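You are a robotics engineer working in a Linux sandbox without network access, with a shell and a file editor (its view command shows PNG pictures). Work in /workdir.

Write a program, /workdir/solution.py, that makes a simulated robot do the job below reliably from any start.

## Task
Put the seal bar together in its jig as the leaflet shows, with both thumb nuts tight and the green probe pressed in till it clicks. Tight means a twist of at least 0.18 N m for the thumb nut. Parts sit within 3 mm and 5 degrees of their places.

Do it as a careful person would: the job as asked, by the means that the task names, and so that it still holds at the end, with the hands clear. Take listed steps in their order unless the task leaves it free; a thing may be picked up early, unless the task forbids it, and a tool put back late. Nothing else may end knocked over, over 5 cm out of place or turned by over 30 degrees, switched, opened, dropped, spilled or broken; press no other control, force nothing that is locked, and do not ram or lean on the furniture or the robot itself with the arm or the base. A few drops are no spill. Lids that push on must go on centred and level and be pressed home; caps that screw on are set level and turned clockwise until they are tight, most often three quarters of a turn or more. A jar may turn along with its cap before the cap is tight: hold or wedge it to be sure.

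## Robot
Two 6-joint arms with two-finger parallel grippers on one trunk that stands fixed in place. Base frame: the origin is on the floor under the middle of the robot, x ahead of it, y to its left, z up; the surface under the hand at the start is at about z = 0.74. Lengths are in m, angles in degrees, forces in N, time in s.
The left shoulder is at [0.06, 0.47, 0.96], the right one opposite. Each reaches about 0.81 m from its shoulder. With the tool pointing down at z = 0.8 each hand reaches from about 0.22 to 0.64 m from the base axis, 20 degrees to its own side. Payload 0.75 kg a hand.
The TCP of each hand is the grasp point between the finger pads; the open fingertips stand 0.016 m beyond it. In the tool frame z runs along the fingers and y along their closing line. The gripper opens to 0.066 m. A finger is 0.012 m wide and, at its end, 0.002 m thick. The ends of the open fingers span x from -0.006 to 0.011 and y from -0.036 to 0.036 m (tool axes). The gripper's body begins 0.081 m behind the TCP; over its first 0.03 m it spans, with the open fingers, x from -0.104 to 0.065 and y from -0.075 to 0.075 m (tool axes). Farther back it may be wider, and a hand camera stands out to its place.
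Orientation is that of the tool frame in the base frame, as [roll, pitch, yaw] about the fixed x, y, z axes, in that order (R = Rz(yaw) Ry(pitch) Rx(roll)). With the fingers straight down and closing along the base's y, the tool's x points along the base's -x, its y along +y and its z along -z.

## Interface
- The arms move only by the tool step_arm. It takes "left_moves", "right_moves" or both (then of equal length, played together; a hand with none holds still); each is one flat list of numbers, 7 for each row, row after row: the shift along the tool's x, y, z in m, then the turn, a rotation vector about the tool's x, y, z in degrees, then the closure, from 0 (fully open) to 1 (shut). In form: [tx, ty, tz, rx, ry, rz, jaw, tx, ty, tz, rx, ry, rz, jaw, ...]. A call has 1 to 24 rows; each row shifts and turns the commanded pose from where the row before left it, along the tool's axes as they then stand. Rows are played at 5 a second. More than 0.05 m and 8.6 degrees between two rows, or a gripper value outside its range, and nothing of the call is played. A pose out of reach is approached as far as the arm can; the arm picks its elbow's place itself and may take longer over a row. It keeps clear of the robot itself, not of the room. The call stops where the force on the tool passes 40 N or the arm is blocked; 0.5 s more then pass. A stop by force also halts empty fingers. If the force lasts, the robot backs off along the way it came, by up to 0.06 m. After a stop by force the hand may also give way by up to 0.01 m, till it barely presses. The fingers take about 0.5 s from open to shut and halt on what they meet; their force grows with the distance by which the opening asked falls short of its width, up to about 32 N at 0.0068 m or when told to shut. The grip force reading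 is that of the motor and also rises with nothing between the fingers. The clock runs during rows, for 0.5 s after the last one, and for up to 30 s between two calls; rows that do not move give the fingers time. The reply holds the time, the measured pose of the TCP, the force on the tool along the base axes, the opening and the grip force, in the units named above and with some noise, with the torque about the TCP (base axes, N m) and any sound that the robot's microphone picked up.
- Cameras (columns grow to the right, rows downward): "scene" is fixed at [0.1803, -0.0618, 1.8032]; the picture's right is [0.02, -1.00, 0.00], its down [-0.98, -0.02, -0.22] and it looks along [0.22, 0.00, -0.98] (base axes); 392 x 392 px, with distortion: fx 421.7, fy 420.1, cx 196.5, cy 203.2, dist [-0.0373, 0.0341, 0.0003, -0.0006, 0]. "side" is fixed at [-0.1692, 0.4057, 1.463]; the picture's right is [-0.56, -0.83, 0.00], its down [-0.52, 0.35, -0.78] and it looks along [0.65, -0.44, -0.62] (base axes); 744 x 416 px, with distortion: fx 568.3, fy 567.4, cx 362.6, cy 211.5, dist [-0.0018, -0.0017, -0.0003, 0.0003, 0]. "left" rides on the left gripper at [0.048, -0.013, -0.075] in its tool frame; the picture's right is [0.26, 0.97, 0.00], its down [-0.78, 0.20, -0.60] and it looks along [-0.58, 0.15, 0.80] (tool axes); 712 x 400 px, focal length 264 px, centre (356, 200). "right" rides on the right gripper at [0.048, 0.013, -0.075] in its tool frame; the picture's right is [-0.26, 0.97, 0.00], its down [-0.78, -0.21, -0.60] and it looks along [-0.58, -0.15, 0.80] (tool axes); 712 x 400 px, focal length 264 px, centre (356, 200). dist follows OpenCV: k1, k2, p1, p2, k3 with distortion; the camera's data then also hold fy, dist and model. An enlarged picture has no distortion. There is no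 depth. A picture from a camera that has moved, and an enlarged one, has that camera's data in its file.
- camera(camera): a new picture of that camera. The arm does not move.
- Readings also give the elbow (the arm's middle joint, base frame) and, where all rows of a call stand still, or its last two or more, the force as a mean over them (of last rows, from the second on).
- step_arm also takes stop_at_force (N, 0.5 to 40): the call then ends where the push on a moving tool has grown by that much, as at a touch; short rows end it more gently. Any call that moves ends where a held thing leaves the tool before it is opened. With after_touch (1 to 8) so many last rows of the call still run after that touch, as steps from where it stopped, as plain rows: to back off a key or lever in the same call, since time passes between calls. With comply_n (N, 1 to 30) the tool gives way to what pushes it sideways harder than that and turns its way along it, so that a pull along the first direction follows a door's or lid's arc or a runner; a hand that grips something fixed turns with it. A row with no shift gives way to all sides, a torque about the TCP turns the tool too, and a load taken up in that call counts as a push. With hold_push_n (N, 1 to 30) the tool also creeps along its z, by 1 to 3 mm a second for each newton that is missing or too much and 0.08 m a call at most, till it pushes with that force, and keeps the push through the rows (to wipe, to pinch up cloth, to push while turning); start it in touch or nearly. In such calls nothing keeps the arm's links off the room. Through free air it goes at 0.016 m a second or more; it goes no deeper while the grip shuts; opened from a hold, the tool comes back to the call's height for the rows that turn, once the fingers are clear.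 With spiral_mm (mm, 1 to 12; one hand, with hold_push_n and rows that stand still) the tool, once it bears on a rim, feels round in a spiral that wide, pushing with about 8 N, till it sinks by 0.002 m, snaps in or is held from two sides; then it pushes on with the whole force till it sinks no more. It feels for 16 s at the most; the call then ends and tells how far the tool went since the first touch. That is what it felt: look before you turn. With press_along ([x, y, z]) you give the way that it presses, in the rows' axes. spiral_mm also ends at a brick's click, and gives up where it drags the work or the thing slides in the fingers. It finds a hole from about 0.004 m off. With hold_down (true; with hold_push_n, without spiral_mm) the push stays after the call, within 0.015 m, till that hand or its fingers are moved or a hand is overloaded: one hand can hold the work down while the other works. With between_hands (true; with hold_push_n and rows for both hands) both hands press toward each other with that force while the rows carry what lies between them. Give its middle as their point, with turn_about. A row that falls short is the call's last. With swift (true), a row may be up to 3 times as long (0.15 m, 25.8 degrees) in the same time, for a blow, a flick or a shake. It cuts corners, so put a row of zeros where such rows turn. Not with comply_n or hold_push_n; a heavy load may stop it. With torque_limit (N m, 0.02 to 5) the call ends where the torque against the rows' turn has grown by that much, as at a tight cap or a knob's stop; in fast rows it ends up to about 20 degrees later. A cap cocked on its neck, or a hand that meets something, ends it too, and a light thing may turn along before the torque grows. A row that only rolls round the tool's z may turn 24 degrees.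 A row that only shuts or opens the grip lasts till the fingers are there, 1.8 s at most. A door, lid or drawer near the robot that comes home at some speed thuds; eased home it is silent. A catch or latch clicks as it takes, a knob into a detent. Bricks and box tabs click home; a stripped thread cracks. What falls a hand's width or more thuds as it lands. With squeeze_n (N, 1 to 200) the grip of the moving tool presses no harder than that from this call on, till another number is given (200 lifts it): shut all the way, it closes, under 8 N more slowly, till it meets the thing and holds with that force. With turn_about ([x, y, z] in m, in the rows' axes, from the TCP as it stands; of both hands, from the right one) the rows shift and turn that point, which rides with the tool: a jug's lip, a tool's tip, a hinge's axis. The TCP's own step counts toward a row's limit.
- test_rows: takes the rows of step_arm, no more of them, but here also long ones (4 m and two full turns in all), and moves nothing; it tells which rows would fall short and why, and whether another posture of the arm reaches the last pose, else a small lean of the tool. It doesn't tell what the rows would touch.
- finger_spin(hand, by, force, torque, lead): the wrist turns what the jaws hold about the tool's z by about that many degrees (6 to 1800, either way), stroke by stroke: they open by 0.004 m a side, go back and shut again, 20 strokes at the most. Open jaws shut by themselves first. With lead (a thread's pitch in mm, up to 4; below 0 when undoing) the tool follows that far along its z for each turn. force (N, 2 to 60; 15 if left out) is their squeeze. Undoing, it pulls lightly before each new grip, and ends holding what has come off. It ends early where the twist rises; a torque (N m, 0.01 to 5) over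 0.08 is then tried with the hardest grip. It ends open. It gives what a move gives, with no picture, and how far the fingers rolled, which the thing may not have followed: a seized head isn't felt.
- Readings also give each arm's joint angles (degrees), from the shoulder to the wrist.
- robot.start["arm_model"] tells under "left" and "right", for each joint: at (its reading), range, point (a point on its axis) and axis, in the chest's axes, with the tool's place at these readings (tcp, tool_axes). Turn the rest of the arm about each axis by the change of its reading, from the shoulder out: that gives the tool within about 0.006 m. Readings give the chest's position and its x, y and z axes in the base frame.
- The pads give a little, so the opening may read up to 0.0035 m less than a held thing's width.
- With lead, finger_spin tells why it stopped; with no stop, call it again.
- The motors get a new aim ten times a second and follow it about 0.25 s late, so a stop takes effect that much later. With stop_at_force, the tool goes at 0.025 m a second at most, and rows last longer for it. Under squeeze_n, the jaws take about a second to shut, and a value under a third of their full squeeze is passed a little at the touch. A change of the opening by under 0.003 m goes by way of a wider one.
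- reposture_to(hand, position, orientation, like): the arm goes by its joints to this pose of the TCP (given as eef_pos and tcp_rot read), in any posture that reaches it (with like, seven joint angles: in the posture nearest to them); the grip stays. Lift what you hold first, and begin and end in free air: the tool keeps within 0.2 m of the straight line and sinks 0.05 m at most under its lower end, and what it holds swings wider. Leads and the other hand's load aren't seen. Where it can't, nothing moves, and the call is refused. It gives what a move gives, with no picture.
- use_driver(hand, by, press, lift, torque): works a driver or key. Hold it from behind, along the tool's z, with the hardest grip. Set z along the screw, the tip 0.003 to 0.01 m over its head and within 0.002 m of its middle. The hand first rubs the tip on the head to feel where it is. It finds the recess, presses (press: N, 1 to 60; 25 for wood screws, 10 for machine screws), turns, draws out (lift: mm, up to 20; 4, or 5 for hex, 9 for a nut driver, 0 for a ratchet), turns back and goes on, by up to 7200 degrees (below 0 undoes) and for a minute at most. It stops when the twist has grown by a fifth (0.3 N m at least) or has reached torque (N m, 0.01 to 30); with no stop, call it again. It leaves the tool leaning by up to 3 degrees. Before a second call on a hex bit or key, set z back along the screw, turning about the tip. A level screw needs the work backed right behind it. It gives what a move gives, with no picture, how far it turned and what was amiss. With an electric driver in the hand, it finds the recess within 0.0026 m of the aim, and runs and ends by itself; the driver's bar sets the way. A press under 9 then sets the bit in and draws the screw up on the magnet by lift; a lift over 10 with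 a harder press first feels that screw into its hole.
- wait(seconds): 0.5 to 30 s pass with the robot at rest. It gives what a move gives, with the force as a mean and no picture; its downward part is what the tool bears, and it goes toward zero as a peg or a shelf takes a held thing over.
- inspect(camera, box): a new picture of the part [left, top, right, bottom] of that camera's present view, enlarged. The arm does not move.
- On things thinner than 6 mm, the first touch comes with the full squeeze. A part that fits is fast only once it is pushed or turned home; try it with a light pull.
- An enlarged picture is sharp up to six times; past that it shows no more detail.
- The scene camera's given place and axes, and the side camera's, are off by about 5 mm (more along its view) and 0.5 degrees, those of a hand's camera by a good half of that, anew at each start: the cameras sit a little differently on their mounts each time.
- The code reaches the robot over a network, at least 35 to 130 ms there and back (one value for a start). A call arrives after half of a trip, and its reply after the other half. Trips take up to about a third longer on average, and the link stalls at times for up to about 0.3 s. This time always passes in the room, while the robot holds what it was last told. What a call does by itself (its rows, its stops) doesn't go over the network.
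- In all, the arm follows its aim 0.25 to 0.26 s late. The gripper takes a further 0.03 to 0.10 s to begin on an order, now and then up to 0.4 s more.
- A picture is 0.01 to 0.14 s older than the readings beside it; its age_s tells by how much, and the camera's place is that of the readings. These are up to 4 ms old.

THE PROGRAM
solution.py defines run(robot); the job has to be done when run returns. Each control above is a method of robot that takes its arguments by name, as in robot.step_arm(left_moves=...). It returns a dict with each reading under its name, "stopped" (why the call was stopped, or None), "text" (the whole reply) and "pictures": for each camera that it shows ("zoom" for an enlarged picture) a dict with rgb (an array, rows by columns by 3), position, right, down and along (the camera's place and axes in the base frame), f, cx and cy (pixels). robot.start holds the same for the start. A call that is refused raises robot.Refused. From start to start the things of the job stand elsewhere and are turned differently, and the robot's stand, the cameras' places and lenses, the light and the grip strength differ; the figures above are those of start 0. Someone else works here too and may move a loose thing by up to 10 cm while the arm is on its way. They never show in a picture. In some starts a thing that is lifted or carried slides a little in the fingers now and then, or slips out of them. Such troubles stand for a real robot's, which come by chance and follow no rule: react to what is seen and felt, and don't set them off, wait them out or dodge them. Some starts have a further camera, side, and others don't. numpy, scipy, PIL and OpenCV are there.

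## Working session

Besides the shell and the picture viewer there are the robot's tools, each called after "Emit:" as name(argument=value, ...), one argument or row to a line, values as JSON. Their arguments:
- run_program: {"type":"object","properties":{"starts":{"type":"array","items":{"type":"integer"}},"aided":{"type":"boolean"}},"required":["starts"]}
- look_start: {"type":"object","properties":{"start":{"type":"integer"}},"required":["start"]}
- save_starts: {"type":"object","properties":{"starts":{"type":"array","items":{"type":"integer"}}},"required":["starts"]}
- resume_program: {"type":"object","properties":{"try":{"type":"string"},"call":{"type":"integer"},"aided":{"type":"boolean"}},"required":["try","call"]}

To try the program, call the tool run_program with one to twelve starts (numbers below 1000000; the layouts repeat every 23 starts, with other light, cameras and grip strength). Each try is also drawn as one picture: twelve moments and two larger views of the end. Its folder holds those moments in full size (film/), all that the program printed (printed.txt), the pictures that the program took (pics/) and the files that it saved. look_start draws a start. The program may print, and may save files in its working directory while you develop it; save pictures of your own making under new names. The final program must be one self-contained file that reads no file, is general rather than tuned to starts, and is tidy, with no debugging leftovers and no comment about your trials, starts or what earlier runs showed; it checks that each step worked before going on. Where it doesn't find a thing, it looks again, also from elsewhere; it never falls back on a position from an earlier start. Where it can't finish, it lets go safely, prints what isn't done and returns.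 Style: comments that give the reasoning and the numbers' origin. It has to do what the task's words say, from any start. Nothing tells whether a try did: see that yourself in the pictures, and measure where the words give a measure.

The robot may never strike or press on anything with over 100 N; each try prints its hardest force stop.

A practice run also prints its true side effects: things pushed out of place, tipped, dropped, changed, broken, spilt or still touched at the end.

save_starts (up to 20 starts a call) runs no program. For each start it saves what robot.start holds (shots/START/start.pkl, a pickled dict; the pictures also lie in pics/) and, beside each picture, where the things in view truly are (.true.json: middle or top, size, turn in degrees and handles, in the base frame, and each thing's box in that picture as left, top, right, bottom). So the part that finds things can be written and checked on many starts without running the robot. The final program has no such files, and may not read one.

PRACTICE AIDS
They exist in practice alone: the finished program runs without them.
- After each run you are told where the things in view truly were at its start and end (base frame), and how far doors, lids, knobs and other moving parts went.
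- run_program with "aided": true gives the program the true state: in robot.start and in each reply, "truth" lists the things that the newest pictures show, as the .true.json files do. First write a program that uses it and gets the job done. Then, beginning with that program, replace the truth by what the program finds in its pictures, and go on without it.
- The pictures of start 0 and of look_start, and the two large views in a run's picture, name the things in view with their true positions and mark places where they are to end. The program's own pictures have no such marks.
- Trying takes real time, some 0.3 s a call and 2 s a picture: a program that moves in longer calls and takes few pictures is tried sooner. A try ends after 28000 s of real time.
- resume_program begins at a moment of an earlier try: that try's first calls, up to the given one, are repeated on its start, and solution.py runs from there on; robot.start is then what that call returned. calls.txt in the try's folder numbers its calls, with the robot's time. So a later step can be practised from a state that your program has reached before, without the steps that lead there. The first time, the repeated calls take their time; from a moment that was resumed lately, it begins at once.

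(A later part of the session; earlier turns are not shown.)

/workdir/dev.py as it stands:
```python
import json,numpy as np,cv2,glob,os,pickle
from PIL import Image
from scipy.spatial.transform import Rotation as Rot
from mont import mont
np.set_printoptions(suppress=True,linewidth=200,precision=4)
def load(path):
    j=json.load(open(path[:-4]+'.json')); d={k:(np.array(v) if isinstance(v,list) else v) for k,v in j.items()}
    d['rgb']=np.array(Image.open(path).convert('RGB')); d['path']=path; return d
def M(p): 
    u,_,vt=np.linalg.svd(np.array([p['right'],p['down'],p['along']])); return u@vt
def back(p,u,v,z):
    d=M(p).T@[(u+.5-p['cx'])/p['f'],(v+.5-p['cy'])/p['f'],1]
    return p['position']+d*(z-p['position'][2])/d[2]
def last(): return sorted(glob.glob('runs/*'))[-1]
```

```bash
cd /workdir; cat src/a_geo.py src/b_vision.py
```

```text
import numpy as np
import cv2
from scipy.spatial import ConvexHull
from scipy.spatial.transform import Rotation

MM = 1e-3
TABLE = 0.74                                    # height of the bench top
EX, EY, EZ = np.eye(3)
rad, deg, norm, inv, span = np.radians, np.degrees, np.linalg.norm, np.linalg.inv, np.linspace


# ---------------------------------------------------------------- geometry

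def unit(v):
    v = np.asarray(v, float)
    return v / norm(v, axis=-1, keepdims=True)


def rot(axis, angle):
    """Rotation matrix about a unit axis; the angle in degrees."""
    x, y, z = axis
    k = np.array([[0, -z, y], [z, 0, -x], [-y, x, 0]])
    return np.eye(3) + np.sin(rad(angle)) * k + (1 - np.cos(rad(angle))) * k @ k


def frame(p=(0, 0, 0), R=np.eye(3)):
    """A pose as a 4 x 4 matrix, or a stack of them."""
    T = np.zeros(np.broadcast_shapes(np.shape(p)[:-1], np.shape(R)[:-2]) + (4, 4))
    T[..., :3, :3], T[..., :3, 3], T[..., 3, 3] = R, p, 1
    return T


def apply(T, points):
    return np.asarray(points, float) @ T[:3, :3].T + T[:3, 3]


def shifted(T, d):
    return frame(T[..., :3, 3] + d, T[..., :3, :3])


def twist(x, pivot):
    """The motion that turns by the rotation vector x[3:] about pivot, then shifts by x[:3]."""
    R = Rotation.from_rotvec(x[3:]).as_matrix()
    return frame(pivot - R @ pivot + x[:3], R)


def offset(A, B):
    """Shift and rotation vector, in base axes, that lead from pose A to pose B."""
    return np.r_[B[:3, 3] - A[:3, 3], Rotation.from_matrix(B[:3, :3] @ A[:3, :3].T).as_rotvec()]


def between(A, B, t):
    return twist(offset(A, B) * t, A[:3, 3]) @ A


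def heading(v):
    return deg(np.arctan2(v[1], v[0]))


def wrap(angle, period=360):
    return (angle + period / 2) % period - period / 2


class Solid:
    """A convex body, given by its corners and kept as half-spaces."""

    def __init__(self, corners, planes=None):
        self.corners = np.asarray(corners, float)
        if planes is None:
            planes = np.unique(ConvexHull(self.corners).equations.round(7), axis=0)
        self.planes = planes

    def at(self, T):
        return Solid(apply(T, self.corners), self.planes @ inv(T))

    def distance(self, points):
        """Distance of points from the body, negative inside; too small beside an edge."""
        return (points @ self.planes[:, :3].T + self.planes[:, 3]).max(-1)

    def hides(self, eye, points, margin=-0.2 * MM):
        """Which points the body, grown by margin, hides from the eye."""
        start = self.planes[:, :3] @ eye + self.planes[:, 3] - margin
        rate = (points - eye) @ self.planes[:, :3].T
        t = -start / np.where(abs(rate) < 1e-12, 1e-12, rate)
        enter = np.where(rate < 0, t, 0).max(1)
        leave = np.where(rate >= 0, t, 1).min(1)
        return np.maximum(enter, 0) < np.minimum(leave, 1)


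def box(x, y, z):
    """A box between the given limits, in mm."""
    return Solid(np.array([[a, b, c] for a in x for b in y for c in z]) * MM)


def skin(solids, step):
    """Points about step mm apart on the surfaces of solids."""
    points = []
    for solid in solids:
        for a, b, c in solid.corners[ConvexHull(solid.corners).simplices]:
            n = int(max(norm(b - a), norm(c - a), norm(c - b)) / (0.7 * step * MM)) + 1
            i, j = np.triu_indices(n + 1)
            points.append(a + np.outer(n - j, b - a) / n + np.outer(i, c - a) / n)
    points = np.vstack([s.corners for s in solids] + points)
    _, first = np.unique(np.rint(points / (0.7 * step * MM)), axis=0, return_index=True)
    return np.vstack([s.corners for s in solids] + [points[first]])


def ring(axis, n):
    """n unit vectors round an axis."""
    u = unit(np.cross(axis, EX if abs(axis[0]) < 0.9 else EY))
    a = (np.arange(n) + 0.5) * 2 * np.pi / n
    return np.outer(np.cos(a), u) + np.outer(np.sin(a), np.cross(axis, u))


# ---------------------------------------------------------------- seeing

BLUE, BRASS, BROWN, GREEN, LIGHT, DARK, UNSEEN, ANY = range(8)
# How well a pixel's colour (column) suits the one expected (row).  Steel takes any colour
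# but the bench's, and a dark pixel may be a shadow or the robot.
SUITS = np.eye(8, dtype=np.float32)
SUITS[:, UNSEEN], SUITS[:DARK, DARK], SUITS[ANY, BRASS:UNSEEN] = 0.6, 0.3, 1


class Shape:
    """What a rigid thing looks like: edges to measure it by, patches of colour to find
    it by, and convex bodies that hide things and must not be hit.  Built in mm."""

    def __init__(self):
        # An edge point: place, tangent, direction into its face, that face's normal, colour.
        self.edges = np.zeros((0, 13))
        self.patches = np.zeros((0, 4))         # place, colour
        self.tubes = []                         # their outline depends on the view
        self.solids = []

    def _add_edges(self, points, tangent, inward, normal, colour):
        columns = np.broadcast_arrays(points * MM, tangent, inward, normal)
        self.edges = np.vstack([self.edges, np.c_[np.hstack(columns), [colour] * len(points)]])

    def line(self, a, b, inward, normal, colour, step=3):
        a, b = np.array(a, float), np.array(b, float)
        n = max(3, int(norm(b - a) / step))
        self._add_edges(np.linspace(a, b, n + 2)[1:-1], unit(b - a), inward, normal, colour)

    def block(self, x, y, z, colour, faces="xyz"):
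        """A box with the rims of its faces across the named axes."""
        limits = (x, y, z)
        self.solids.append(box(*limits))
        for i in map("xyz".index, faces):
            for side in (0, 1):
                for j in {0, 1, 2} - {i}:
                    for end in (0, 1):
                        a = np.zeros(3)
                        a[i], a[j] = limits[i][side], limits[j][end]
                        along = np.eye(3)[3 - i - j]
                        self.line(a + along * limits[3 - i - j][0], a + along * limits[3 - i - j][1],
                                  np.eye(3)[j] * (1 - 2 * end), np.eye(3)[i] * (2 * side - 1), colour)

    def circle(self, centre, normal, radius, colour, hole=False):
        out = ring(normal, int(np.clip(5 * radius, 16, 48)))
        self._add_edges(centre + radius * out, np.cross(normal, out), out if hole else -out,
                        normal, colour)

    def tube(self, a, b, radius, colour, ends=(True, True)):
        """A cylinder, with the rims of those ends that have a sharp one."""
        a, b = np.array(a, float), np.array(b, float)
        axis = unit(b - a)
        self.tubes.append((a * MM, b * MM, radius * MM, colour))
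        self.solids.append(Solid(np.vstack([e + radius * ring(axis, 12) for e in (a, b)]) * MM))
        out = ring(axis, int(np.clip(5 * radius, 16, 48)))
        for centre, normal, sharp in zip((a, b), (-axis, axis), ends):
            if sharp:
                self.circle(centre, normal, radius, colour)
                self._add_edges(centre + radius * out, np.cross(axis, out), -normal, out, colour)

    def patch(self, xs, ys, zs, colour):
        grid = np.stack(np.meshgrid(xs, ys, zs), -1).reshape(-1, 3) * MM
        self.patches = np.vstack([self.patches, np.c_[grid, [colour] * len(grid)]])

    def plus(self, other, T):
        """This shape together with another that stands at T in its frame."""
        both, R = Shape(), T[:3, :3]
        e, p = other.edges, other.patches
        both.edges = np.vstack([self.edges, np.c_[apply(T, e[:, :3]), e[:, 3:6] @ R.T,
                                                  e[:, 6:9] @ R.T, e[:, 9:12] @ R.T, e[:, 12]]])
        both.patches = np.vstack([self.patches, np.c_[apply(T, p[:, :3]), p[:, 3]]])
        both.tubes = self.tubes + [(apply(T, a), apply(T, b), r, c) for a, b, r, c in other.tubes]
        both.solids = self.solids + other.solids_at(T)
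        return both

    def solids_at(self, T):
        return [s.at(T) for s in self.solids]

    def outline(self, eye):
        """The edge points that face the eye: place, tangent, inward direction, colour."""
        e = self.edges
        e = e[(unit(eye - e[:, :3]) * e[:, 9:12]).sum(1) > 0.12]
        found = [e[:, [0, 1, 2, 3, 4, 5, 6, 7, 8, 12]]]
        for a, b, radius, colour in self.tubes:
            axis = unit(b - a)
            across = eye - a - axis * ((eye - a) @ axis)
            sine = radius / norm(across)
            if sine < 0.9:
                n = int(np.clip(norm(b - a) / MM, 6, 40))
                for side in (-1, 1):
                    out = sine * unit(across) + side * np.sqrt(1 - sine ** 2) * np.cross(axis, unit(across))
                    points = np.linspace(a, b, n + 2)[1:-1] + radius * out
                    found.append(np.c_[points, np.tile(np.r_[axis, -out, colour], (n, 1))])
        return np.vstack(found)


def tints(rgb):
    """Logarithmic lightness, red against blue, and green against both: light of another
    strength or cast only adds a constant to each."""
    r, g, b = np.moveaxis(np.log(cv2.GaussianBlur(rgb, (0, 0), 0.7) + 8), 2, 0)
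    return np.stack([(r + g + b) / 3, r - b, g - (r + b) / 2], -1)


def bench_tint(rgb):
    t = tints(rgb.astype(np.float32)).reshape(-1, 3)
    return np.median(t[(t[:, 1] < -0.25) & (t[:, 0] > np.log(50))], axis=0)


def camera_pose(picture):
    axes = np.array([picture["right"], picture["down"], picture["along"]]).T
    return frame(picture["position"], Rotation.from_matrix(axes).as_matrix())


class Shot:
    """A picture without distortion, with the pose of its camera.  Screens are the solids
    of the robot that may be in the way."""

    def __init__(self, picture, pose, tint, screens=()):
        self.rgb = picture["rgb"].astype(np.float32)
        self.f = picture["f"]
        self.centre = np.array([picture["cx"], picture["cy"]]) - 0.5
        self.size = np.array(self.rgb.shape[1::-1])
        self.pose = pose
        # Against the bench's blue, grey things are 0.5 redder, brass and the plate 1.3;
        # brass is 0.25 greener than the plate, and the probe 0.5.
        light, red, green = np.moveaxis(tints(self.rgb) - tint, 2, 0)
        self.colours = np.where(light > -0.1, LIGHT, DARK).astype(np.uint8)
        self.colours[(red < 0.22) & (light > -0.7)] = BLUE
        self.colours[red > 0.85] = BROWN
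        self.colours[(red > 0.8) & (green > 0.11)] = BRASS
        self.colours[(red < 0.7) & (green > 0.28)] = GREEN
        self.screens = [solid.at(inv(pose)) for solid in screens]

    def pixels(self, points):
        """Where points show, and how far ahead of the camera they are."""
        c = apply(inv(self.pose), points)
        return self.centre + self.f * c[..., :2] / np.maximum(c[..., 2:], 1e-3), c[..., 2]

    def covers(self, uv, border=4):
        return ((uv > border) & (uv < self.size - 1 - border)).all(-1)

    def plan(self, points):
        """The colour behind each of many points, with the robot blanked out."""
        v, u = np.mgrid[2:self.size[1]:4, 2:self.size[0]:4]
        rays = np.c_[(np.c_[u.ravel(), v.ravel()] - self.centre) / self.f, np.ones(u.size)]
        hidden = np.zeros(u.size, np.uint8)
        for solid in self.screens:
            hidden |= solid.hides(np.zeros(3), 2 * rays, MM)
        hidden = cv2.resize(cv2.dilate(hidden.reshape(u.shape), None), self.colours.shape[::-1])
        uv, depth = self.pixels(points)
        uv[depth < 0.02] = -1
        return cv2.remap(np.where(hidden, UNSEEN, self.colours).astype(np.uint8), uv.astype(np.float32), None,
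                         cv2.INTER_NEAREST, borderValue=UNSEEN)

    def colour_at(self, uv):
        u, v = np.moveaxis(np.clip(np.rint(uv), 0, self.size - 1).astype(int), -1, 0)
        return self.colours[v, u]

    def point_at(self, uv, height):
        ray = self.pose[:3, :3] @ np.r_[(np.asarray(uv) - self.centre) / self.f, 1]
        return self.pose[:3, 3] + ray * (height - self.pose[2, 3]) / ray[2]

    def sees(self, points, solids):
        uv, depth = self.pixels(points)
        seen = self.covers(uv) & (depth > 0.02)
        for solid in solids:
            seen[seen] = ~solid.hides(self.pose[:3, 3], points[seen])
        local = apply(inv(self.pose), points)
        for solid in self.screens:
            seen[seen] = ~solid.hides(np.zeros(3), local[seen], 0.7 * MM)
        return seen

    def edge_offsets(self, uv, normal, colour, reach):
        """How far along normal (which points into the face) the best edge lies from each
        pixel, and whether there is one with the face's colour on its inner side."""
        steps = np.arange(-reach - 2, reach + 3)
        path = uv[:, None] + steps[:, None] * normal[:, None]
        along = normal[:, None, ::-1] * [1.5, -1.5]
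        profile = sum(cv2.remap(self.rgb, (path + k * along).astype(np.float32), None, cv2.INTER_LINEAR,
                                borderMode=cv2.BORDER_REPLICATE) for k in (-1, 0, 1)) / 3
        slope = norm(profile[:, 2:] - profile[:, :-2], axis=2)
        before, mid, after = slope[:, :-2], slope[:, 1:-1], slope[:, 2:]
        inner = self.colour_at(path[:, 2:-2] + 2.5 * normal[:, None])
        fits = (inner == colour[:, None]) | (colour[:, None] == ANY)
        peak = (mid > before) & (mid >= after) & (mid > 9) & fits
        score = peak * np.sqrt(mid) * np.exp(-0.5 * (steps[2:-2] / (0.6 * reach)) ** 2)
        i, k = np.arange(len(uv)), score.argmax(1)
        bend = np.minimum(before[i, k] - 2 * mid[i, k] + after[i, k], -1e-6)
        return steps[2:-2][k] + 0.5 * (before[i, k] - after[i, k]) / bend, peak[i, k]


def spread(shift, turn):
    """Standard deviations of a pose from mm and degrees, each one number or three."""
    return np.r_[np.ones(3) * shift * MM, rad(np.ones(3) * turn)]


def match_colours(shape, T, shot, sigma, pivot, solids):
    """The pose near T at which the shape's patches lie best on their colours.  Random
    poses are drawn round the best of the last round while the picture is sharpened."""
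    points = apply(T, shape.patches[:, :3])
    seen = shot.sees(points, solids + shape.solids_at(T))
    if seen.sum() < 8:
        return T
    points = points[seen]
    wanted, colour = np.unique(shape.patches[seen, 3].astype(int), return_inverse=True)
    blur = np.clip(0.4 * norm(sigma[:3]) * shot.f / norm(points.mean(0) - shot.pose[:3, 3]), 2, 12)
    rng, mean, cov = np.random.default_rng(0), np.zeros(6), np.eye(6) * 1.5
    for turn in range(12):
        if turn % 3 == 0:
            fit = np.stack([cv2.GaussianBlur(SUITS[c][shot.colours], (0, 0), max(1, blur / 2 ** (turn / 3)))
                            for c in wanted])
        x = rng.multivariate_normal(mean, cov, 600)
        turns = Rotation.from_rotvec(x[:, 3:] * sigma[3:]).as_matrix()
        uv, _ = shot.pixels((points - pivot) @ turns.transpose(0, 2, 1) + (pivot + x[:, :3] * sigma[:3])[:, None])
        u, v = np.moveaxis(np.clip(np.rint(uv), 0, shot.size - 1).astype(int), -1, 0)
        score = 150 * np.where(shot.covers(uv, 0), fit[colour, v, u], 0.6).mean(1) - 0.5 * (x ** 2).sum(1)
        best = x[np.argsort(-score)[:60]]
        mean, cov = best.mean(0), 1.4 * np.cov(best.T)
    return twist(mean * sigma, pivot) @ T


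class Fit:
    """A measured pose; share is the part of the expected edge points that were found."""

    def __init__(self, pose, found, share, cov):
        self.pose, self.found, self.share, self.cov = pose, found, share, cov


def match_edges(shape, T, prior, shots, sigma, pivot, solids, reaches):
    """Least squares on the distances between the shape's edges and the pictures', which
    are sought again within each of the reaches (mm).  The prior pose holds what the
    edges leave open."""
    found = expected = 0
    for reach in reaches:
        x = offset(frame(pivot), T @ inv(prior) @ frame(pivot))
        centre = pivot + x[:3]
        rows, misses, noises, widths, expected = [], [], [], [], 0
        for shot in shots:
            e = shape.outline(apply(inv(T), shot.pose[:3, 3]))
            e = e[shot.sees(apply(T, e[:, :3]), solids + shape.solids_at(T))]
            if len(e) == 0:
                continue
            points = apply(T, e[:, :3])
            uv, depth = shot.pixels(points)
            tangent, inward = (shot.pixels(apply(T, e[:, :3] + 1e-4 * e[:, k:k + 3]))[0] - uv for k in (3, 6))
            normal = unit(tangent[:, ::-1] * [1, -1] + 1e-12)
            normal *= np.where((normal * inward).sum(1) < 0, -1, 1)[:, None]
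            scale = shot.f / np.median(depth)
            pixels = int(np.clip(round(reach * MM * scale), 2, 30))
            miss, ok = shot.edge_offsets(uv, normal, e[:, 9].astype(int), pixels)
            slant = ((uv - shot.centre) * normal).sum(1) / shot.f
            pull = (np.c_[normal, -slant] * (shot.f / depth)[:, None]) @ shot.pose[:3, :3].T
            rows.append(np.c_[pull, np.cross(points - centre, pull)][ok])
            misses.append(miss[ok])
            noises.append(np.hypot(0.3, 0.1 * MM * shot.f / depth)[ok])
            widths.append(np.full(ok.sum(), pixels / 4))
            expected += len(e)
        if not rows:
            return Fit(prior, 0, 0, np.diag(sigma ** 2))
        J, miss, noise, width = np.vstack(rows), *map(np.concatenate, (misses, noises, widths))
        step = np.zeros(6)
        for narrowing in (3, 2, 1, 1):
            # Neighbouring points share their errors, so four count as one.
            weight = 0.25 / noise ** 2 / (1 + ((miss - J @ step) / (narrowing * np.maximum(width, noise))) ** 2) ** 2
            information = J.T @ (J * weight[:, None]) + np.diag(sigma ** -2)
            step = np.linalg.solve(information, J.T @ (weight * miss) - x / sigma ** 2)
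        T = twist(step, centre) @ T
        found = int((abs(miss - J @ step) < 2 * noise).sum())
    return Fit(T, found, found / expected, np.linalg.inv(information))


def locate(shape, T, shots, sigma, pivot=None, solids=()):
    """Measure a shape that is expected at T, give or take sigma about the pivot."""
    pivot, solids = T[:3, 3] if pivot is None else pivot, list(solids)
    starts = [(T, (3, 2, 1.5, 1, 0.7, 0.5)), (T, (1, 0.7, 0.5, 0.5))]
    if norm(sigma[:3]) > 2 * MM:
        rough = match_colours(shape, T, shots[0], sigma, pivot, solids)
        starts += [(rough, (4, 3, 2, 1.5, 1, 0.7, 0.5)), (rough, (2, 1.5, 1, 1, 0.7, 0.5))]
    fits = [match_edges(shape, start, T, shots, sigma, pivot, solids, reaches) for start, reaches in starts]
    return max(fits, key=lambda fit: fit.found)
```

```bash
cd /workdir; cat src/c_shapes.py src/d_arm.py
```

```text
# ---------------------------------------------------------------- the things
# Sizes in mm, measured in enlarged pictures.

BAR_TOP, STUD_TOP, STUD_Y, GROOVE_X = 28, 67, 52, 16


def make_bar():
    """The bar in its jig.  Origin: on the bench under the middle hole; the black block is at -y."""
    s, top = Shape(), BAR_TOP
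    s.block((-27, 27), (-85, 85), (8, top), BRASS)
    s.block((-29, 29), (-113, -85), (8, top), DARK)
    # The grooves interrupt the rim at which the brass meets the block.
    across_groove = (abs(s.edges[:, 1] + 85 * MM) < 1e-6) & (abs(abs(s.edges[:, 0]) - GROOVE_X * MM) < 9.5 * MM)
    s.edges = s.edges[~across_groove]
    s.circle((0, 0, top), EZ, 2.9, BRASS, hole=True)
    for side in (-1, 1):
        x = side * GROOVE_X
        for wall in (-1, 1):
            s.line((x + wall * 6.5, -85, top), (x + wall * 6.5, 77, top), wall * EX, EZ, BRASS, 6)
        s.line((x - 6, 77.2, top), (x + 6, 77.2, top), EY, EZ, BRASS, 2)
        s.tube((0, side * STUD_Y, top), (0, side * STUD_Y, STUD_TOP - 3), 2.95, ANY, (False, False))
        s.solids += [box((-2, 2), side * STUD_Y + np.array([-2, 2]), (top, STUD_TOP))]
        s.solids += [box((side * 28, side * 40), (y - 12, y + 12), (8, 18)) for y in (-62, 62)]
    s.solids += [box((-42, 42), (-128, 100), (0, 7.5)), box((-20, 20), (-124, 96), (8, 18)),
                 box((-12, 12), (-152, 124), (0, 5))]
    s.patch(span(-24, 24, 5), span(-82, 82, 20), top, BRASS)
    s.patch(span(-26, 26, 6), span(-110, -88, 4), top, DARK)
    s.patch((-39, 39), span(-124, 96, 20), 8, LIGHT)
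    s.patch(span(-38, 38, 8), (-126, 98), 8, LIGHT)
    s.patch((-48, 48), span(-124, 96, 20), 0, BLUE)
    s.patch((-38, -28, -18, 18, 28, 38), (-134, 106), 0, BLUE)
    return s


def make_heater():
    """Along y, about its middle; the ceramic end is at -y."""
    s = Shape()
    s.tube((0, -69, 0), (0, 91, 0), 6, ANY, (False, True))
    s.tube((0, -88, 0), (0, -70, 0), 8.5, ANY, (False, False))
    s.circle((0, -91, 0), -EY, 3.5, ANY)
    s.patch((-4, 0, 4), span(-64, 86, 12), 3, ANY)
    s.patch((-6, 0, 6), span(-86, -72, 4), 5, LIGHT)
    s.patch((-13, 13), span(-90, -74, 5), 0, BLUE)
    s.patch((-11, 11), span(80, 92, 5), 0, BLUE)
    s.patch(span(-9, 9, 5), (-99, 99), 0, BLUE)
    return s


def make_slab(thickness, colour):
    """The clamp or the plate: along y, about the middle of its underside."""
    s = Shape()
    s.block((-27, 27), (-80, 80), (0, thickness), colour)
    for y in (-STUD_Y, 0, STUD_Y):
        s.circle((0, y, thickness), EZ, 3.75, colour, hole=True)
    s.patch((-23, -10, 10, 23), span(-76, 76, 12), thickness, colour)
    s.patch((-35, 35), span(-76, 76, 12), thickness / 2, BLUE)
    s.patch(span(-24, 24, 6), (-88, 88), thickness / 2, BLUE)
    return s


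def make_nut():
    """Upright, about the middle of its underside."""
    s = Shape()
    s.tube((0, 0, 5), (0, 0, 19), 13.8, DARK)
    s.solids.append(box((-6, 6), (-6, 6), (0, 5)))
    s.circle((0, 0, 19), EZ, 3.5, ANY, hole=True)
    for x, y, _ in ring(EZ, 12):
        s.patch(11 * x, 11 * y, 19, DARK)
        s.patch(6 * x, 6 * y, 19, DARK)
        s.patch(21 * x, 21 * y, 12, BLUE)
    return s


def make_probe():
    """Along y, about the middle of its handle; the tip is at -y."""
    s = Shape()
    s.tube((0, -12, 0), (0, 12, 0), 9, GREEN, (False, False))
    s.circle((0, 14, 0), EY, 7, GREEN)
    s.tube((0, -20, 0), (0, -14, 0), 7, ANY, (True, False))
    s.tube((0, -52, 0), (0, -20, 0), 2.2, ANY, (True, False))
    s.patch((-6, 0, 6), span(-11, 11, 6), 5, GREEN)
    s.patch((-3, 3), -17, 5, ANY)
    s.patch(0, span(-49, -23, 10), 2, ANY)
    s.patch((-14, 14), span(-14, 14, 4), 0, BLUE)
    s.patch((-7, 7), span(-48, -28, 3), 0, BLUE)
    s.patch((-6, 0, 6), 20, 0, BLUE)
    return s


def make_rack():
    """The heaters' rack, about the middle of its foot."""
    s = Shape()
    s.block((-49, 49), (-70, 70), (0, 4), LIGHT, "z")
    s.solids += [box((-47, 47), (y - 6, y + 6), (4, 24)) for y in (-55, 55)]
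    s.patch((-45, -10, 10, 45), span(-64, 64, 8), 4, LIGHT)
    s.patch((-56, 56), span(-64, 64, 10), 0, BLUE)
    s.patch((-46, -9, 0, 9, 46), (-79, 79), 0, BLUE)
    return s


def fingertips(gap):
    """The edges of the last 20 mm of the fingers, which the hand's camera sees against the bench."""
    s = Shape()
    for side in (-1, 1):
        y = side * (gap / MM / 2 - 0.43)
        s.line((-4.9, y, 16), (4.9, y, 16), -EZ, -side * EY, DARK, 0.7)
        s.line((-4.9, y, 16), (-11.65, y + side * 1.8, -4), EX, -side * EY, DARK, 1)
        s.line((4.9, y + side * 2.05, 16), (8.85, y + side * 10.9, -4), -side * EY, EX, DARK, 1)
    return s


def fingers(gap):
    """The two fingers as wedges, in the tool's frame."""
    blade = [(-5, 16, 2), (5, 16, 2), (-12, -4, 8), (-22, -56, 27), (17, -38, 26), (-18, -80, 27), (15, -80, 27)]
    knuckle = [(17, -38, 25), (26, -50, 27), (27, -60, 27), (15, -66, 27), (0, -50, 27)]
    return [Solid([np.array([x, side * (gap / MM / 2 + y), z]) * MM for x, z, thick in part for y in (0, thick)])
            for side in (-1, 1) for part in (blade, knuckle)]


# The rest of the hand: rail, motor, the camera in use and the spare one opposite; and the arm.
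GRIPPER = [box((-24, 20), (-77, 77), (-108, -78)), box((-34, 26), (-30, 30), (-215, -100)),
           box((46, 63), (-24, 24), (-96, -78)),
           Solid([np.array([x, y, z]) * MM for y in (-25, 25) for x, z in
                  ((-107, -95), (-116, -118), (-70, -138), (-30, -140), (-30, -115), (-62, -110))])]
LOWER_ARM, UPPER_ARM = box((-40, 40), (-48, 48), (-330, 20)), box((-100, 40), (-55, 55), (-330, 45))
BAR, RACK = make_bar(), make_rack()
DECK = box((0, 200), (-600, 600), (700, 850))   # the robot's own, in the base frame


# ---------------------------------------------------------------- the arms
# Link lengths follow from robot.start["arm_model"].  The joints are waist, shoulder, elbow,
# forearm roll, wrist pitch and tool roll, in radians about z, y, y, z, y, z.

ELBOW, FOREARM, HAND = np.array([0.0595, 0, 0.3]), 0.3, 0.1998
UPPER, STRAIGHT = norm(ELBOW), np.arctan2(ELBOW[0], ELBOW[2])
# Inside the joints' ranges, and clear of the straight elbow and the straight wrist.
LOWEST = rad([-120, -60, deg(STRAIGHT) + 9, -110, 16, -171])
HIGHEST = rad([120, 67, 160, 110, 120, 171])
# Half the play that friction leaves between a joint and its aim.
SLACK = rad([0.35, 0.75, 0.6, 0.4, 0.4, 0.5])
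WIDEST = 0.066


class Trouble(Exception):
    """A step did not work out; the job looks again and tries anew."""


def spin(axis, angles):
    return Rotation.from_rotvec(np.multiply.outer(angles, axis)).as_matrix()


def links(q, side):
    """Frames at the elbow, the wrist and the TCP, for one set of joints or a stack."""
    q0, q1, q2, q3, q4, q5 = np.asarray(q).T
    upper = spin(EZ, q0) @ spin(EY, q1)
    fore = upper @ spin(EY, q2) @ spin(EZ, q3)
    tool = fore @ spin(EY, q4) @ spin(EZ, q5)
    elbow = shoulder(side) + upper @ ELBOW
    wrist = elbow + FOREARM * fore[..., 2]
    return frame(elbow, upper), frame(wrist, fore), frame(wrist + HAND * tool[..., 2], tool)


def shoulder(side):
    return np.array([0.06, -0.47 * side, 0.96])


def solve_joints(T, side):
    """The joints, elbow up, for a pose of the TCP or a stack; out of reach the elbow is straight."""
    x, y, z = (T[..., :3, 3] - HAND * T[..., :3, 2] - shoulder(side)).T
    bend = np.arccos(np.clip((x * x + y * y + z * z - UPPER ** 2 - FOREARM ** 2) / (2 * UPPER * FOREARM), -1, 1))
    waist = np.arctan2(y, x)
    lift = np.arctan2(np.hypot(x, y), z) - np.arctan2(FOREARM * np.sin(bend), UPPER + FOREARM * np.cos(bend))
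    W = np.swapaxes(spin(EZ, waist) @ spin(EY, lift + bend), -1, -2) @ T[..., :3, :3]
    return np.stack([waist, lift - STRAIGHT, bend + STRAIGHT, np.arctan2(W[..., 1, 2], W[..., 0, 2]),
                     np.arccos(np.clip(W[..., 2, 2], -1, 1)), np.arctan2(W[..., 2, 1], -W[..., 2, 0])], -1)


def leaning(azimuth, tilt, roll=0):
    """The tool tilted from straight down toward an azimuth; at roll 0 its camera is underneath."""
    return rot(EZ, azimuth) @ rot(EY, 180 - tilt) @ rot(EZ, roll)


def jacobian(function, x):
    """How the pose function(x) moves with each number in x."""
    here = function(x)
    return np.array([offset(here, function(x + d)) for d in 1e-5 * np.eye(len(x))]).T / 1e-5


class Arm:
    """One arm.  Its poses are true ones, of the point between the fingertips' middles: the
    readings are corrected by what the hand's camera has seen of the bar."""

    # What may be off, as seen from the hand's camera: the joints' zeros, the hand on the
    # wrist, and the shoulder's place against the scene camera's idea of the bar.
    DOUBT = np.r_[rad([1.5, 1.3, 1.3, 4, 2.5, 2.5]), spread(2, 0.3), np.array([7, 7, 3]) * MM]

    def __init__(self, robot, name):
        self.robot, self.name = robot, name
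        self.side = 1 if name == "right" else -1
        self.errors, self.doubt, self.sightings = np.zeros(15), np.diag(self.DOUBT ** 2), []
        self.read(robot.start)
        self.aim, self.opening = self.q, self.gap
        self.edges = np.array([-SLACK, SLACK])  # aim minus joint at which it begins to move
        self.given_mount = inv(self.reading) @ camera_pose(robot.start["pictures"][name])
        self.mount = shifted(self.given_mount, -5 * MM * EX)

    # -- where the hand is

    def read(self, reply):
        self.reply = reply
        turned = Rotation.from_euler("xyz", reply[self.name + "_tcp_rot"], degrees=True)
        self.reading = frame(reply[self.name + "_eef_pos"], turned.as_matrix())
        self.gap = reply[self.name + "_finger_gap"]
        # The joints are given to 0.1 degree only, a millimetre at the hand; the pose refines them.
        q = rad(np.delete(reply[self.name + "_joint angles"], 2)) * [self.side, 1, 1, self.side, 1, self.side]
        J = jacobian(lambda x: links(x, self.side)[2], q)
        noise = np.diag(spread(0.05, 0.03) ** 2) / rad(0.03) ** 2
        self.q = q + J.T @ np.linalg.solve(J @ J.T + noise, offset(links(q, self.side)[2], self.reading))

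    def pose_at(self, q, errors=None):
        e = self.errors if errors is None else errors
        return shifted(links(q + e[:6], self.side)[2] @ twist(e[6:12], np.zeros(3)), e[12:])

    def joints_for(self, T):
        e = self.errors
        return solve_joints(shifted(T, -e[12:]) @ inv(twist(e[6:12], np.zeros(3))), self.side) - e[:6]

    def room(self, q):
        """How far joints are from their limits, in degrees; below 0 they are beyond."""
        q_true = q + self.errors[:6] * [0, 0, 1, 0, 0, 0]
        return deg(np.minimum(np.minimum(q, q_true) - LOWEST, HIGHEST - q).min(-1))

    @property
    def pose(self):
        return self.pose_at(self.q)

    def pose_doubt(self):
        """Standard deviations of the hand's pose."""
        J = jacobian(lambda e: self.pose_at(self.q, e), self.errors)
        return np.hypot(np.sqrt(np.diag(J @ self.doubt @ J.T)), spread(1, 0.25))

    def learn(self, true_pose, cov):
        """Take in a sighting of where the hand truly is, and fit the errors to all so far."""
        cov = cov + np.diag(spread(0.8, 0.2) ** 2)
        self.sightings.append((self.q, true_pose, np.linalg.inv(cov)))
        for _ in range(3):
            information, pull = np.diag(self.DOUBT ** -2), -self.errors / self.DOUBT ** 2
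            for q, seen, weight in self.sightings:
                J = jacobian(lambda e: self.pose_at(q, e), self.errors)
                information += J.T @ weight @ J
                pull += J.T @ weight @ offset(self.pose_at(q), seen)
            self.doubt = np.linalg.inv(information)
            self.errors = self.errors + self.doubt @ pull

    def camera_at(self, given):
        """The true pose of the hand's camera, from the one given with its picture."""
        return self.pose @ inv(links(self.q, self.side)[2]) @ given @ inv(self.given_mount) @ self.mount

    def solids(self, whole):
        """The fingers, or the whole arm."""
        elbow, wrist, _ = (shifted(T, self.errors[12:]) for T in links(self.q + self.errors[:6], self.side))
        rest = [UPPER_ARM.at(elbow), LOWER_ARM.at(wrist)] + [s.at(self.pose) for s in GRIPPER]
        return [s.at(self.pose) for s in fingers(self.gap)] + (rest if whole else [])

    def looking_at(self, point, azimuth, tilt, roll, distance):
        """The pose from which the camera sees a point just beyond the open fingertips."""
        R = leaning(azimuth, tilt, roll)
        return frame(point - R @ (unit([-0.25, -0.09 * self.side, 1]) * distance + self.mount[:3, 3]), R)

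    # -- moving

    def divided(self, path, shift, turn):
        """The joint path, with its steps halved till none is longer than so many mm and degrees."""
        path = np.array(path)
        while True:
            poses = links(path, self.side)[2]
            steps = inv(poses[:-1]) @ poses[1:]
            turns = np.maximum(Rotation.from_matrix(steps[:, :3, :3]).magnitude(), abs(np.diff(path, axis=0)).max(1))
            long = np.flatnonzero((norm(steps[:, :3, 3], axis=1) > shift * MM) | (deg(turns) > turn))
            if len(long) == 0:
                return path
            path = np.insert(path, long + 1, (path[long] + path[long + 1]) / 2, 0)

    def play(self, aims, **options):
        """Send joint aims as rows.  Returns why the robot stopped, if it did."""
        aims = self.divided([self.aim, *aims], 45, 8)[1:]
        for first in range(0, len(aims), 24):
            poses = links(np.vstack([self.aim, aims[first:first + 24]]), self.side)[2]
            steps = inv(poses[:-1]) @ poses[1:]
            rows = np.c_[steps[:, :3, 3], Rotation.from_matrix(steps[:, :3, :3]).as_rotvec(degrees=True),
                         [np.clip(1 - self.opening / WIDEST, 0, 1)] * len(steps)]
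            self.read(self.robot.step_arm(**{self.name + "_moves": rows.ravel().tolist()}, **options))
            if self.reply["stopped"]:
                self.aim = self.q
                return self.reply["stopped"]
            self.aim = aims[first:first + 24][-1]
        return None

    def follow(self, path, pace=20, free=True, **options):
        """Go through joint positions at pace mm a row.  A joint moves only once its aim has
        crossed the slack, so each aim leads by the edge on the side to which it turns."""
        qs = self.divided([self.q, *path], pace, min(7.5, 0.4 * pace + 2))
        way = np.diff(qs, axis=0)
        way = np.sign(way) * (abs(way) > rad(0.025))
        aims = qs[1:] + self.edges.mean(0) + way * np.diff(self.edges, axis=0) / 2
        stopped = self.play(np.vstack([aims, aims[-1]]), **options)
        if free and not stopped:
            self.learn_edges(qs[0], qs[-1], way[-1])
        return stopped

    def learn_edges(self, start, goal, way):
        """The lag that is left after a free move is the edge on that side."""
        far = abs(goal - start).max() > rad(3)
        for j in np.flatnonzero(way):
            side, lag = int(way[j] > 0), self.aim[j] - self.q[j]
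            if far:
                self.edges[:, j] += lag - self.edges[side, j]
            elif abs(self.q[j] - start[j]) > rad(0.03):
                self.edges[side, j] = lag
            else:
                self.edges[side, j] = lag + way[j] * rad(0.05)
            width = np.clip(self.edges[1, j] - self.edges[0, j], SLACK[j], 3.5 * SLACK[j])
            self.edges[1 - side, j] = self.edges[side, j] - way[j] * width

    def line(self, goal, start=None):
        """Joint positions along the straight line to a pose."""
        start = self.pose if start is None else start
        step = offset(start, goal)
        n = int(max(norm(step[:3]) / (10 * MM), deg(norm(step[3:])) / 5)) + 1
        return self.joints_for(np.array([between(start, goal, t) for t in span(0, 1, n + 1)[1:]]))

    def move(self, goal, pace=10, **options):
        path = self.line(goal)
        if self.room(path).min() < -3.5:
            raise Trouble("a move is out of reach")
        stopped = self.follow(path, pace, **options)
        if stopped:
            raise Trouble(stopped)

    def settle(self, goal, within=0.5):
        """Creep up to a pose till the hand is within so many mm of it, 50 mm round the TCP."""
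        for _ in range(7):
            miss = offset(self.pose, goal)
            if np.hypot(norm(miss[:3]), 50 * MM * norm(miss[3:])) < within * MM:
                break
            self.move(goal)

    def grip(self, opening, rows=3, **options):
        """Work the fingers with the aims in the middle of the slack, where no joint creeps."""
        self.opening = opening
        return self.play(np.array([self.q + self.edges.mean(0)] * rows), **options)

    def travel(self, goal, ground, load=None, pace=25):
        """Go to a pose by the joints, lifted at both ends as far as it takes to clear the ground."""
        points = np.vstack([skin(fingers(self.opening) + GRIPPER, 12)] + ([] if load is None else [load]))
        ends = np.array([self.pose, goal])
        if self.room(self.joints_for(goal)) < -2:
            raise Trouble("a pose is out of reach")
        inward = unit((shoulder(self.side) - ends[:, :3, 3]) * [1, 1, 0])
        least = min(12 * MM, ground.clearance(ends, points, 10).min() - MM)
        for back, up in ((0, 0), (0, 30), (5, 60), (15, 100), (60, 60), (40, 150), (120, 150)):
            lifted = self.joints_for(shifted(ends, (back * inward + up * EZ) * MM))
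            way = np.vstack([self.q, np.clip(lifted, LOWEST, HIGHEST), self.joints_for(goal)])
            dense = np.vstack([span(a, b, 3 + int(deg(abs(b - a).max()) / 1.5)) for a, b in zip(way, way[1:])])
            if ground.clearance(self.pose_at(dense), points, 10).min() > least:
                stopped = self.follow(way[1:] if up else way[-1:], pace)
                if stopped:
                    raise Trouble(stopped)
                return
        raise Trouble("no clear way for the " + self.name + " hand")
```

```bash
cd /workdir; cat src/e_bench.py src/f_eyes.py src/dbg.py src/x4.py lib.py
```

```text
# ---------------------------------------------------------------- the bench

# The plan of the bench, in cells of 1 mm: rows along x, columns along y.
CORNER = np.array([0.1, -0.7])
GRID = np.dstack(np.mgrid[:820, :1400]) * MM + CORNER


def cells(points):
    """Row and column of the plan under each point."""
    index = np.clip(np.rint((points[..., :2] - CORNER) / MM), 0, np.array(GRID.shape[:2]) - 1)
    return tuple(np.moveaxis(index.astype(int), -1, 0))


def disc(radius):
    return cv2.getStructuringElement(cv2.MORPH_ELLIPSE, (2 * radius + 1, 2 * radius + 1))


def wider_than(mask, radius):
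    """The parts of a mask into which a disc of that radius fits."""
    core = cv2.distanceTransform(mask.astype(np.uint8), cv2.DIST_L2, 5) > radius
    return cv2.distanceTransform((~core).astype(np.uint8), cv2.DIST_L2, 5) <= radius + 1


def plan_view(shots, height):
    """The colours that the pictures show, laid on a level plane so high above the bench."""
    points = np.dstack([GRID[::2, ::2], np.full(GRID[::2, ::2].shape[:2], TABLE + height)])
    plan = np.full(points.shape[:2], UNSEEN, np.uint8)
    for shot in shots:
        plan = np.where(plan == UNSEEN, shot.plan(points), plan)
    return plan.repeat(2, 0).repeat(2, 1)


def candidates(shape, rest, shots, yaws, count=4):
    """The poses on the bench, the likeliest first, at which the shape's patches lie on their
    colours.  rest is its pose at the plan's origin, above the bench top."""
    points, colour = apply(rest, shape.patches[:, :3]), shape.patches[:, 3].astype(int)
    own = np.flatnonzero(colour != BLUE)
    plan = plan_view(shots, points[own, 2].mean())
    suits = np.stack([cv2.blur(SUITS[c][plan], (3, 3)) for c in range(len(SUITS))])
    # Only where its innermost patch fits, on things much smaller than the leaflet.
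    key = own[norm(points[own, :2], axis=1).argmin()]
    likely = (suits[colour[key]] > 0.7) & ~wider_than(plan != BLUE, 75)
    where = GRID[::3, ::3][likely[::3, ::3]]
    if len(where) == 0:
        return []
    scores = np.array([suits[(colour, *cells(where[:, None] + ((points - points[key]) @ rot(EZ, yaw).T)[:, :2]))]
                       .mean(1) for yaw in yaws])
    found = []
    while len(found) < count and scores.max() > 0.62:
        turn, k = np.unravel_index(scores.argmax(), scores.shape)
        R = rot(EZ, yaws[turn])
        found.append(frame(np.r_[where[k] - (R @ points[key])[:2], TABLE], R) @ rest)
        scores[:, norm(where - where[k], axis=1) < 20 * MM] = 0
    return found


class Relief:
    """How high things stand on the bench, for keeping the hand and its load clear of them."""

    def __init__(self, heights):
        self.heights, self.grown = heights, {}

    def plus(self, solids):
        heights = self.heights.copy()
        for solid in solids:
            (top, left), (bottom, right) = np.transpose(cells(np.array([solid.corners.min(0), solid.corners.max(0)])))
            area = np.s_[top:bottom + 1, left:right + 1]
            roofs = solid.planes[solid.planes[:, 2] > 0.02]
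            z = (-(GRID[area] @ roofs[:, :2].T + roofs[:, 3]) / roofs[:, 2]).min(-1)
            inside = solid.distance(np.dstack([GRID[area], z])) < 0.5 * MM
            heights[area] = np.where(inside, np.maximum(z, heights[area]), heights[area])
        return Relief(heights)

    def clearance(self, poses, points, radius):
        """For each pose, how high its lowest point is over whatever lies within radius mm of it."""
        if radius not in self.grown:
            self.grown[radius] = cv2.dilate(self.heights, disc(radius))
        placed = points @ poses[..., :3, :3].swapaxes(-1, -2) + poses[..., None, :3, 3]
        return (placed[..., 2] - self.grown[radius][cells(placed)]).min(-1)


def relief(shots, known):
    """What is not blue stands on the bench.  Known solids have their own height; for the rest
    the width tells it: the plate's thin rest is 10 mm high, the probe's stand 45 mm, and
    the leaflet and the bin are walls."""
    plan = plan_view(shots, 0)
    outlines, _ = cv2.findContours(wider_than(plan == BLUE, 15).astype(np.uint8), cv2.RETR_EXTERNAL,
                                   cv2.CHAIN_APPROX_SIMPLE)
    bench = cv2.fillConvexPoly(np.zeros_like(plan), cv2.convexHull(max(outlines, key=cv2.contourArea)), 1)
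    explained, eye = np.zeros_like(plan), shots[0].pose[:3, 3]
    for solid in known:
        rays = solid.corners - eye
        shadow = np.vstack([eye + rays * (TABLE - eye[2]) / rays[:, 2:], solid.corners])
        cv2.fillConvexPoly(explained, cv2.convexHull(np.transpose(cells(shadow)[::-1]).astype(np.int32)), 1)
    other = (plan != BLUE) & (plan != UNSEEN) & (cv2.dilate(explained, disc(4)) == 0)
    heights = np.full(plan.shape, TABLE, np.float32)
    for radius, height in ((2.5, 11), (13, 48), (40, 300)):
        heights[wider_than(other, radius) & (cv2.erode(bench, disc(6)) > 0)] = TABLE + height * MM
    return Relief(heights).plus(known + [DECK]), (plan == BLUE) & (bench > 0)


# ---------------------------------------------------------------- the cameras

class Eyes:
    """The scene camera and the hands' cameras, all tied to the bar."""

    def __init__(self, robot, arms):
        self.robot, self.arms, self.start = robot, arms, robot.start["pictures"]
        self.scene_pose = camera_pose(self.start["scene"])
        self.tint = {}

    def pose(self, camera):
        arm = self.arms.get(camera)
        return arm.pose @ arm.mount if arm else self.scene_pose

    def shot(self, camera, box=None):
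        """A new picture of the whole view or of a part; enlarging takes out the distortion."""
        rows, columns = self.start[camera]["rgb"].shape[:2]
        box = [0, 0, columns, rows] if box is None else [float(b) for b in box]
        picture = self.robot.inspect(camera=camera, box=box)["pictures"]["zoom"]
        if camera not in self.tint:
            self.tint[camera] = bench_tint(picture["rgb"])
        pose = self.pose(camera)
        if camera in self.arms:
            pose = self.arms[camera].camera_at(camera_pose(picture))
        screens = [s for arm in self.arms.values() for s in arm.solids(whole=arm.name != camera)]
        return Shot(picture, pose, self.tint[camera], screens)

    def close_up(self, camera, points, margin=10 * MM):
        """A picture enlarged, up to six times, to the points and a margin round them."""
        view = self.start[camera]
        size = np.array(view["rgb"].shape[1::-1])
        local = apply(inv(self.pose(camera)), points)
        local = local[local[:, 2] > 0.02]
        if len(local) == 0:
            return self.shot(camera)
        uv = view["f"] * local[:, :2] / local[:, 2:] + [view["cx"], view["cy"]]
        border = view["f"] * margin / local[:, 2].mean()
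        low, high = np.clip(uv.min(0) - border, 0, size), np.clip(uv.max(0) + border, 0, size)
        half = size * max(1 / 6, ((high - low) / size).max()) / 2
        middle = np.clip((low + high) / 2, half, size - half)
        return self.shot(camera, np.r_[middle - half, middle + half])

    def overview(self):
        """The scene camera's view in four quarters."""
        size = np.array(self.start["scene"]["rgb"].shape[1::-1])
        return [self.shot("scene", np.r_[corner, corner + 0.52 * size])
                for corner in 0.48 * size * np.array([[0, 0], [0, 1], [1, 0], [1, 1]])]

    def find_bar(self):
        """The bar's pose; the scene camera's is corrected to agree with it."""
        for guess in candidates(BAR, frame(), self.overview(), range(0, 360, 4), 2):
            shot = self.close_up("scene", apply(guess, BAR.patches[:, :3]))
            bar = locate(BAR, guess, [shot], spread((5, 5, 0.01), (0.01, 0.01, 3))).pose
            fit = locate(BAR, bar, [shot], spread(5, 0.5), self.scene_pose[:3, 3])
            if fit.share > 0.45:
                self.scene_pose = bar @ inv(fit.pose) @ self.scene_pose
                return bar
        raise Trouble("the seal bar is not in view")

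    def find_fingertips(self, arm):
        """Measure how the hand's camera sits against the fingers.  The known opening gives the scale."""
        arm.grip(0.04, 4)
        tips = fingertips(arm.gap)
        shot = self.close_up(arm.name, apply(arm.pose, tips.edges[:, :3]), 6 * MM)
        shot.pose, shot.screens = arm.mount, []
        fit = max((match_edges(tips, frame((x * MM, y * MM, 0)), frame(), [shot], spread(3, 0.1), np.zeros(3), [],
                               (3, 2, 1.5, 1, 0.7, 0.5, 0.3)) for x in (-4, 0, 4) for y in (-4, 0, 4)),
                  key=lambda fit: fit.found)
        if fit.share > 0.75:
            arm.mount = inv(fit.pose) @ arm.mount
        arm.grip(WIDEST)
        return fit.share > 0.75

    def sight_bar(self, arm, bar, solids=()):
        """Let the hand's camera tell from the bar where the hand truly is."""
        shot, hand = self.close_up(arm.name, apply(bar, BAR.patches[:, :3]), 0.06), arm.pose
        fit = locate(BAR, bar, [shot], 1.3 * arm.pose_doubt(), hand[:3, 3], solids)
        if fit.share > 0.62 and fit.found > 100:
            arm.learn(bar @ inv(fit.pose) @ hand, fit.cov)
            return True
        return False

# ---- development only
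import pickle, time as _time
_LOG = []
_shot0 = Eyes.shot
def _shot(self, camera, box=None):
    s = _shot0(self, camera, box); s.index = len(_LOG); s.camera = camera
    _LOG.append(dict(camera=camera, pose=s.pose.copy(), tint=self.tint[camera], screens=[(x.corners, x.planes) for x in s.screens], fits=[],
                     arms={n: (a.pose, a.q, a.gap, a.mount, a.errors) for n, a in self.arms.items()}))
    return s
Eyes.shot = _shot
_locate0 = locate
def _name(shape):
    for k, v in globals().items():
        if v is shape or getattr(v, 'shape', None) is shape: return k
    return '?'
def locate(shape, T, shots, sigma, pivot=None, solids=()):
    f = _locate0(shape, T, shots, sigma, pivot, solids)
    o = offset(T, f.pose)
    print('   fit', _name(shape), [(s.camera, s.index) for s in shots], f.found, round(f.share, 2), 'moved', (o[:3] * 1e3).round(1), deg(o[3:]).round(1),
          'sd', (np.sqrt(np.diag(f.cov)) * [1e3, 1e3, 1e3, 57, 57, 57]).round(1))
    for s in shots: _LOG[s.index]['fits'].append(dict(name=_name(shape), T0=T, T=f.pose, sigma=sigma, pivot=pivot, pose=s.pose.copy(), share=f.share, group=[x.index for x in shots],
                                                      solids=[(x.corners, x.planes) for x in solids]))
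    return f
_CALLS = []
_play0 = Arm.play
def _play(self, aims, **k):
    q0 = self.q; r = _play0(self, aims, **k)
    _CALLS.append(dict(name=self.name, q0=q0, aim=self.aim, q=self.q, edges=self.edges.copy(), pose=self.pose, n=len(aims), text=self.reply['text'], stopped=r))
    if r: print('   STOP', self.name, r)
    odd = [l for l in self.reply['text'].split('\n') if not l.startswith(('left', 'right', 'chest', 'clock'))]
    if odd: print('   REPLY', self.reply['clock'], odd)
    return r
Arm.play = _play
np.set_printoptions(suppress=True, linewidth=200, precision=4)
_run0 = run
def run(robot):
    try: _run0(robot)
    finally: pickle.dump((_LOG, _CALLS), open('log.pkl', 'wb'))
def run(robot):
    arms = {n: Arm(robot, n) for n in ('left', 'right')}
    eyes = Eyes(robot, arms)
    flat = Relief(np.full(GRID.shape[:2], TABLE + .1, np.float32))
    park = lambda a, g: a.travel(frame((.27, -.47 * a.side, 1.03), leaning(0, 0)), g, pace=35)
    for a in arms.values(): park(a, flat)
    bar = eyes.find_bar(); print('bar', bar[:3, 3], heading(bar[:3, 0]))
    shots = eyes.overview()
    ground, free = relief(shots, BAR.solids_at(bar))
    cv2.imwrite('relief.png', np.clip((ground.heights - TABLE) * 3000, 0, 255).astype(np.uint8))
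    truth = {t['name'] + str(i): t for i, t in enumerate(robot.start['truth'])}
    mid = apply(bar, [0, -.014, .03])
    for a in arms.values():
        print('tips', eyes.find_fingertips(a), a.mount[:3, 3])
        az = heading(mid - shoulder(a.side))
        for daz, tilt, roll, d in ((0, 30, 0, .3), (0, 30, 0, .24), (30, 45, 0, .22), (-25, 40, 60, .2), (30, 35, 140, .2), (30, 35, -140, .2), (-20, 30, -70, .2)):
            try: a.travel(a.looking_at(mid, az + daz * a.side, tilt, roll, d), ground)
            except Trouble as e: print(e); continue
            print(a.name, eyes.sight_bar(a, bar), deg(a.errors[:6]).round(1), (a.errors[[6,7,8,12,13,14]] * 1e3).round(1))
        g = a.pose
        for k, d in enumerate(np.array([[0, 0, 0], [5, 0, 0], [0, 0, -8], [0, -3, 0], [-1.5, 1.5, 0], [0, 0, 10], [20, 20, 0]]) * MM):
            g = shifted(g, d - [.002, 0, 0]); ms = []
            for i in range(5):
                a.move(g); o = offset(a.pose, g); ms.append((round(norm(o[:3]) * 1e3, 1), round(deg(norm(o[3:])), 2)))
                if np.hypot(norm(o[:3]), .05 * norm(o[3:])) < .4e-3: break
            print('servo', d, [tuple(map(float,m)) for m in ms], deg(a.edges).round(2).tolist())
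        for n, t in truth.items():
            p = np.array(t['centre'])
            if not any(w in n for w in ('heater', 'plate', 'nut', 'probe')) or (p[1] > .1) != (a.side < 0): continue
            az = heading(p - shoulder(a.side))
            for daz, tilt, roll, d in ((40, 45, 0, .19), (-40, 45, 0, .19), (0, 20, 120, .19)):
                try: a.travel(a.looking_at(p, az + daz, tilt, roll, d), ground)
                except Trouble as e: print(n, e); continue
                s = eyes.close_up(a.name, p[None], max(t['size']) * .6); print('view', n, s.index, t)
        park(a, ground)
from dev import *
for f in ('a_geo','b_vision','c_shapes','d_arm','e_bench','f_eyes','g_plan'):
    if os.path.exists(f'/workdir/src/{f}.py'): exec(open(f'/workdir/src/{f}.py').read())
def campose(p): return frame(p['position'],M(p).T)
def overlay(shot,items,solids=(),im=None,col=(255,0,0)):
    im=shot.rgb.astype(np.uint8).copy() if im is None else im
    for shape,T in items:
        e=shape.outline(apply(inv(T),shot.pose[:3,3])); P=apply(T,e[:,:3]); P=P[shot.sees(P,list(solids)+shape.solids_at(T))]
        for u in shot.pixels(P)[0]: cv2.circle(im,tuple(np.round(u*16).astype(int)),13,col,-1,cv2.LINE_AA,4)
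    return im
def wire(shot,solids,im=None,col=(0,255,0)):
    im=shot.rgb.astype(np.uint8).copy() if im is None else im
    for s in solids:
        uv,z=shot.pixels(s.corners)
        if (z>.005).all(): cv2.polylines(im,[cv2.convexHull(np.clip(uv,-5000,5000).round().astype(np.int32))],True,col,1,cv2.LINE_AA)
    return im
def mount(s):
    R=np.array([[-.2542*s,.9672,0],[-.7766,-.2032*s,-.5963],[-.5764,-.1527*s,.8028]]);u,_,vt=np.linalg.svd(R)
    return frame([.0489-.0035,.0121*s,-.0744],(u@vt).T)
def shape_of(n):
    v=globals()[n]; return getattr(v,'shape',v)
class Run:
    def __init__(s,d):
        d='runs/'+d
        s.d=d; s.log,s.calls=pickle.load(open(d+'/log.pkl','rb')); s.files=sorted(glob.glob(d+'/pics/*_zoom.png'),key=lambda f:int(os.path.basename(f).split('_')[0]))[-len(s.log):]
    def shot(s,i,pose=None):
        l=s.log[i]; x=Shot(load(s.files[i]),l['pose'] if pose is None else pose,l['tint']); x.screens=[Solid(*c) for c in l['screens']]; return x
    def show(s,i,screens=False):
        l=s.log[i]; x=s.shot(i); im=x.rgb.astype(np.uint8).copy()
        for f in l['fits']:
            x.pose=f['pose']
            if f['name']!='?': im=overlay(x,[(shape_of(f['name']),f['T'])],[Solid(*c) for c in f['solids']],im)
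        if screens: im=wire(x,[c.at(x.pose) for c in x.screens],im)
        cv2.putText(im,str(i),(3,14),0,.5,(255,255,0)); return im
```

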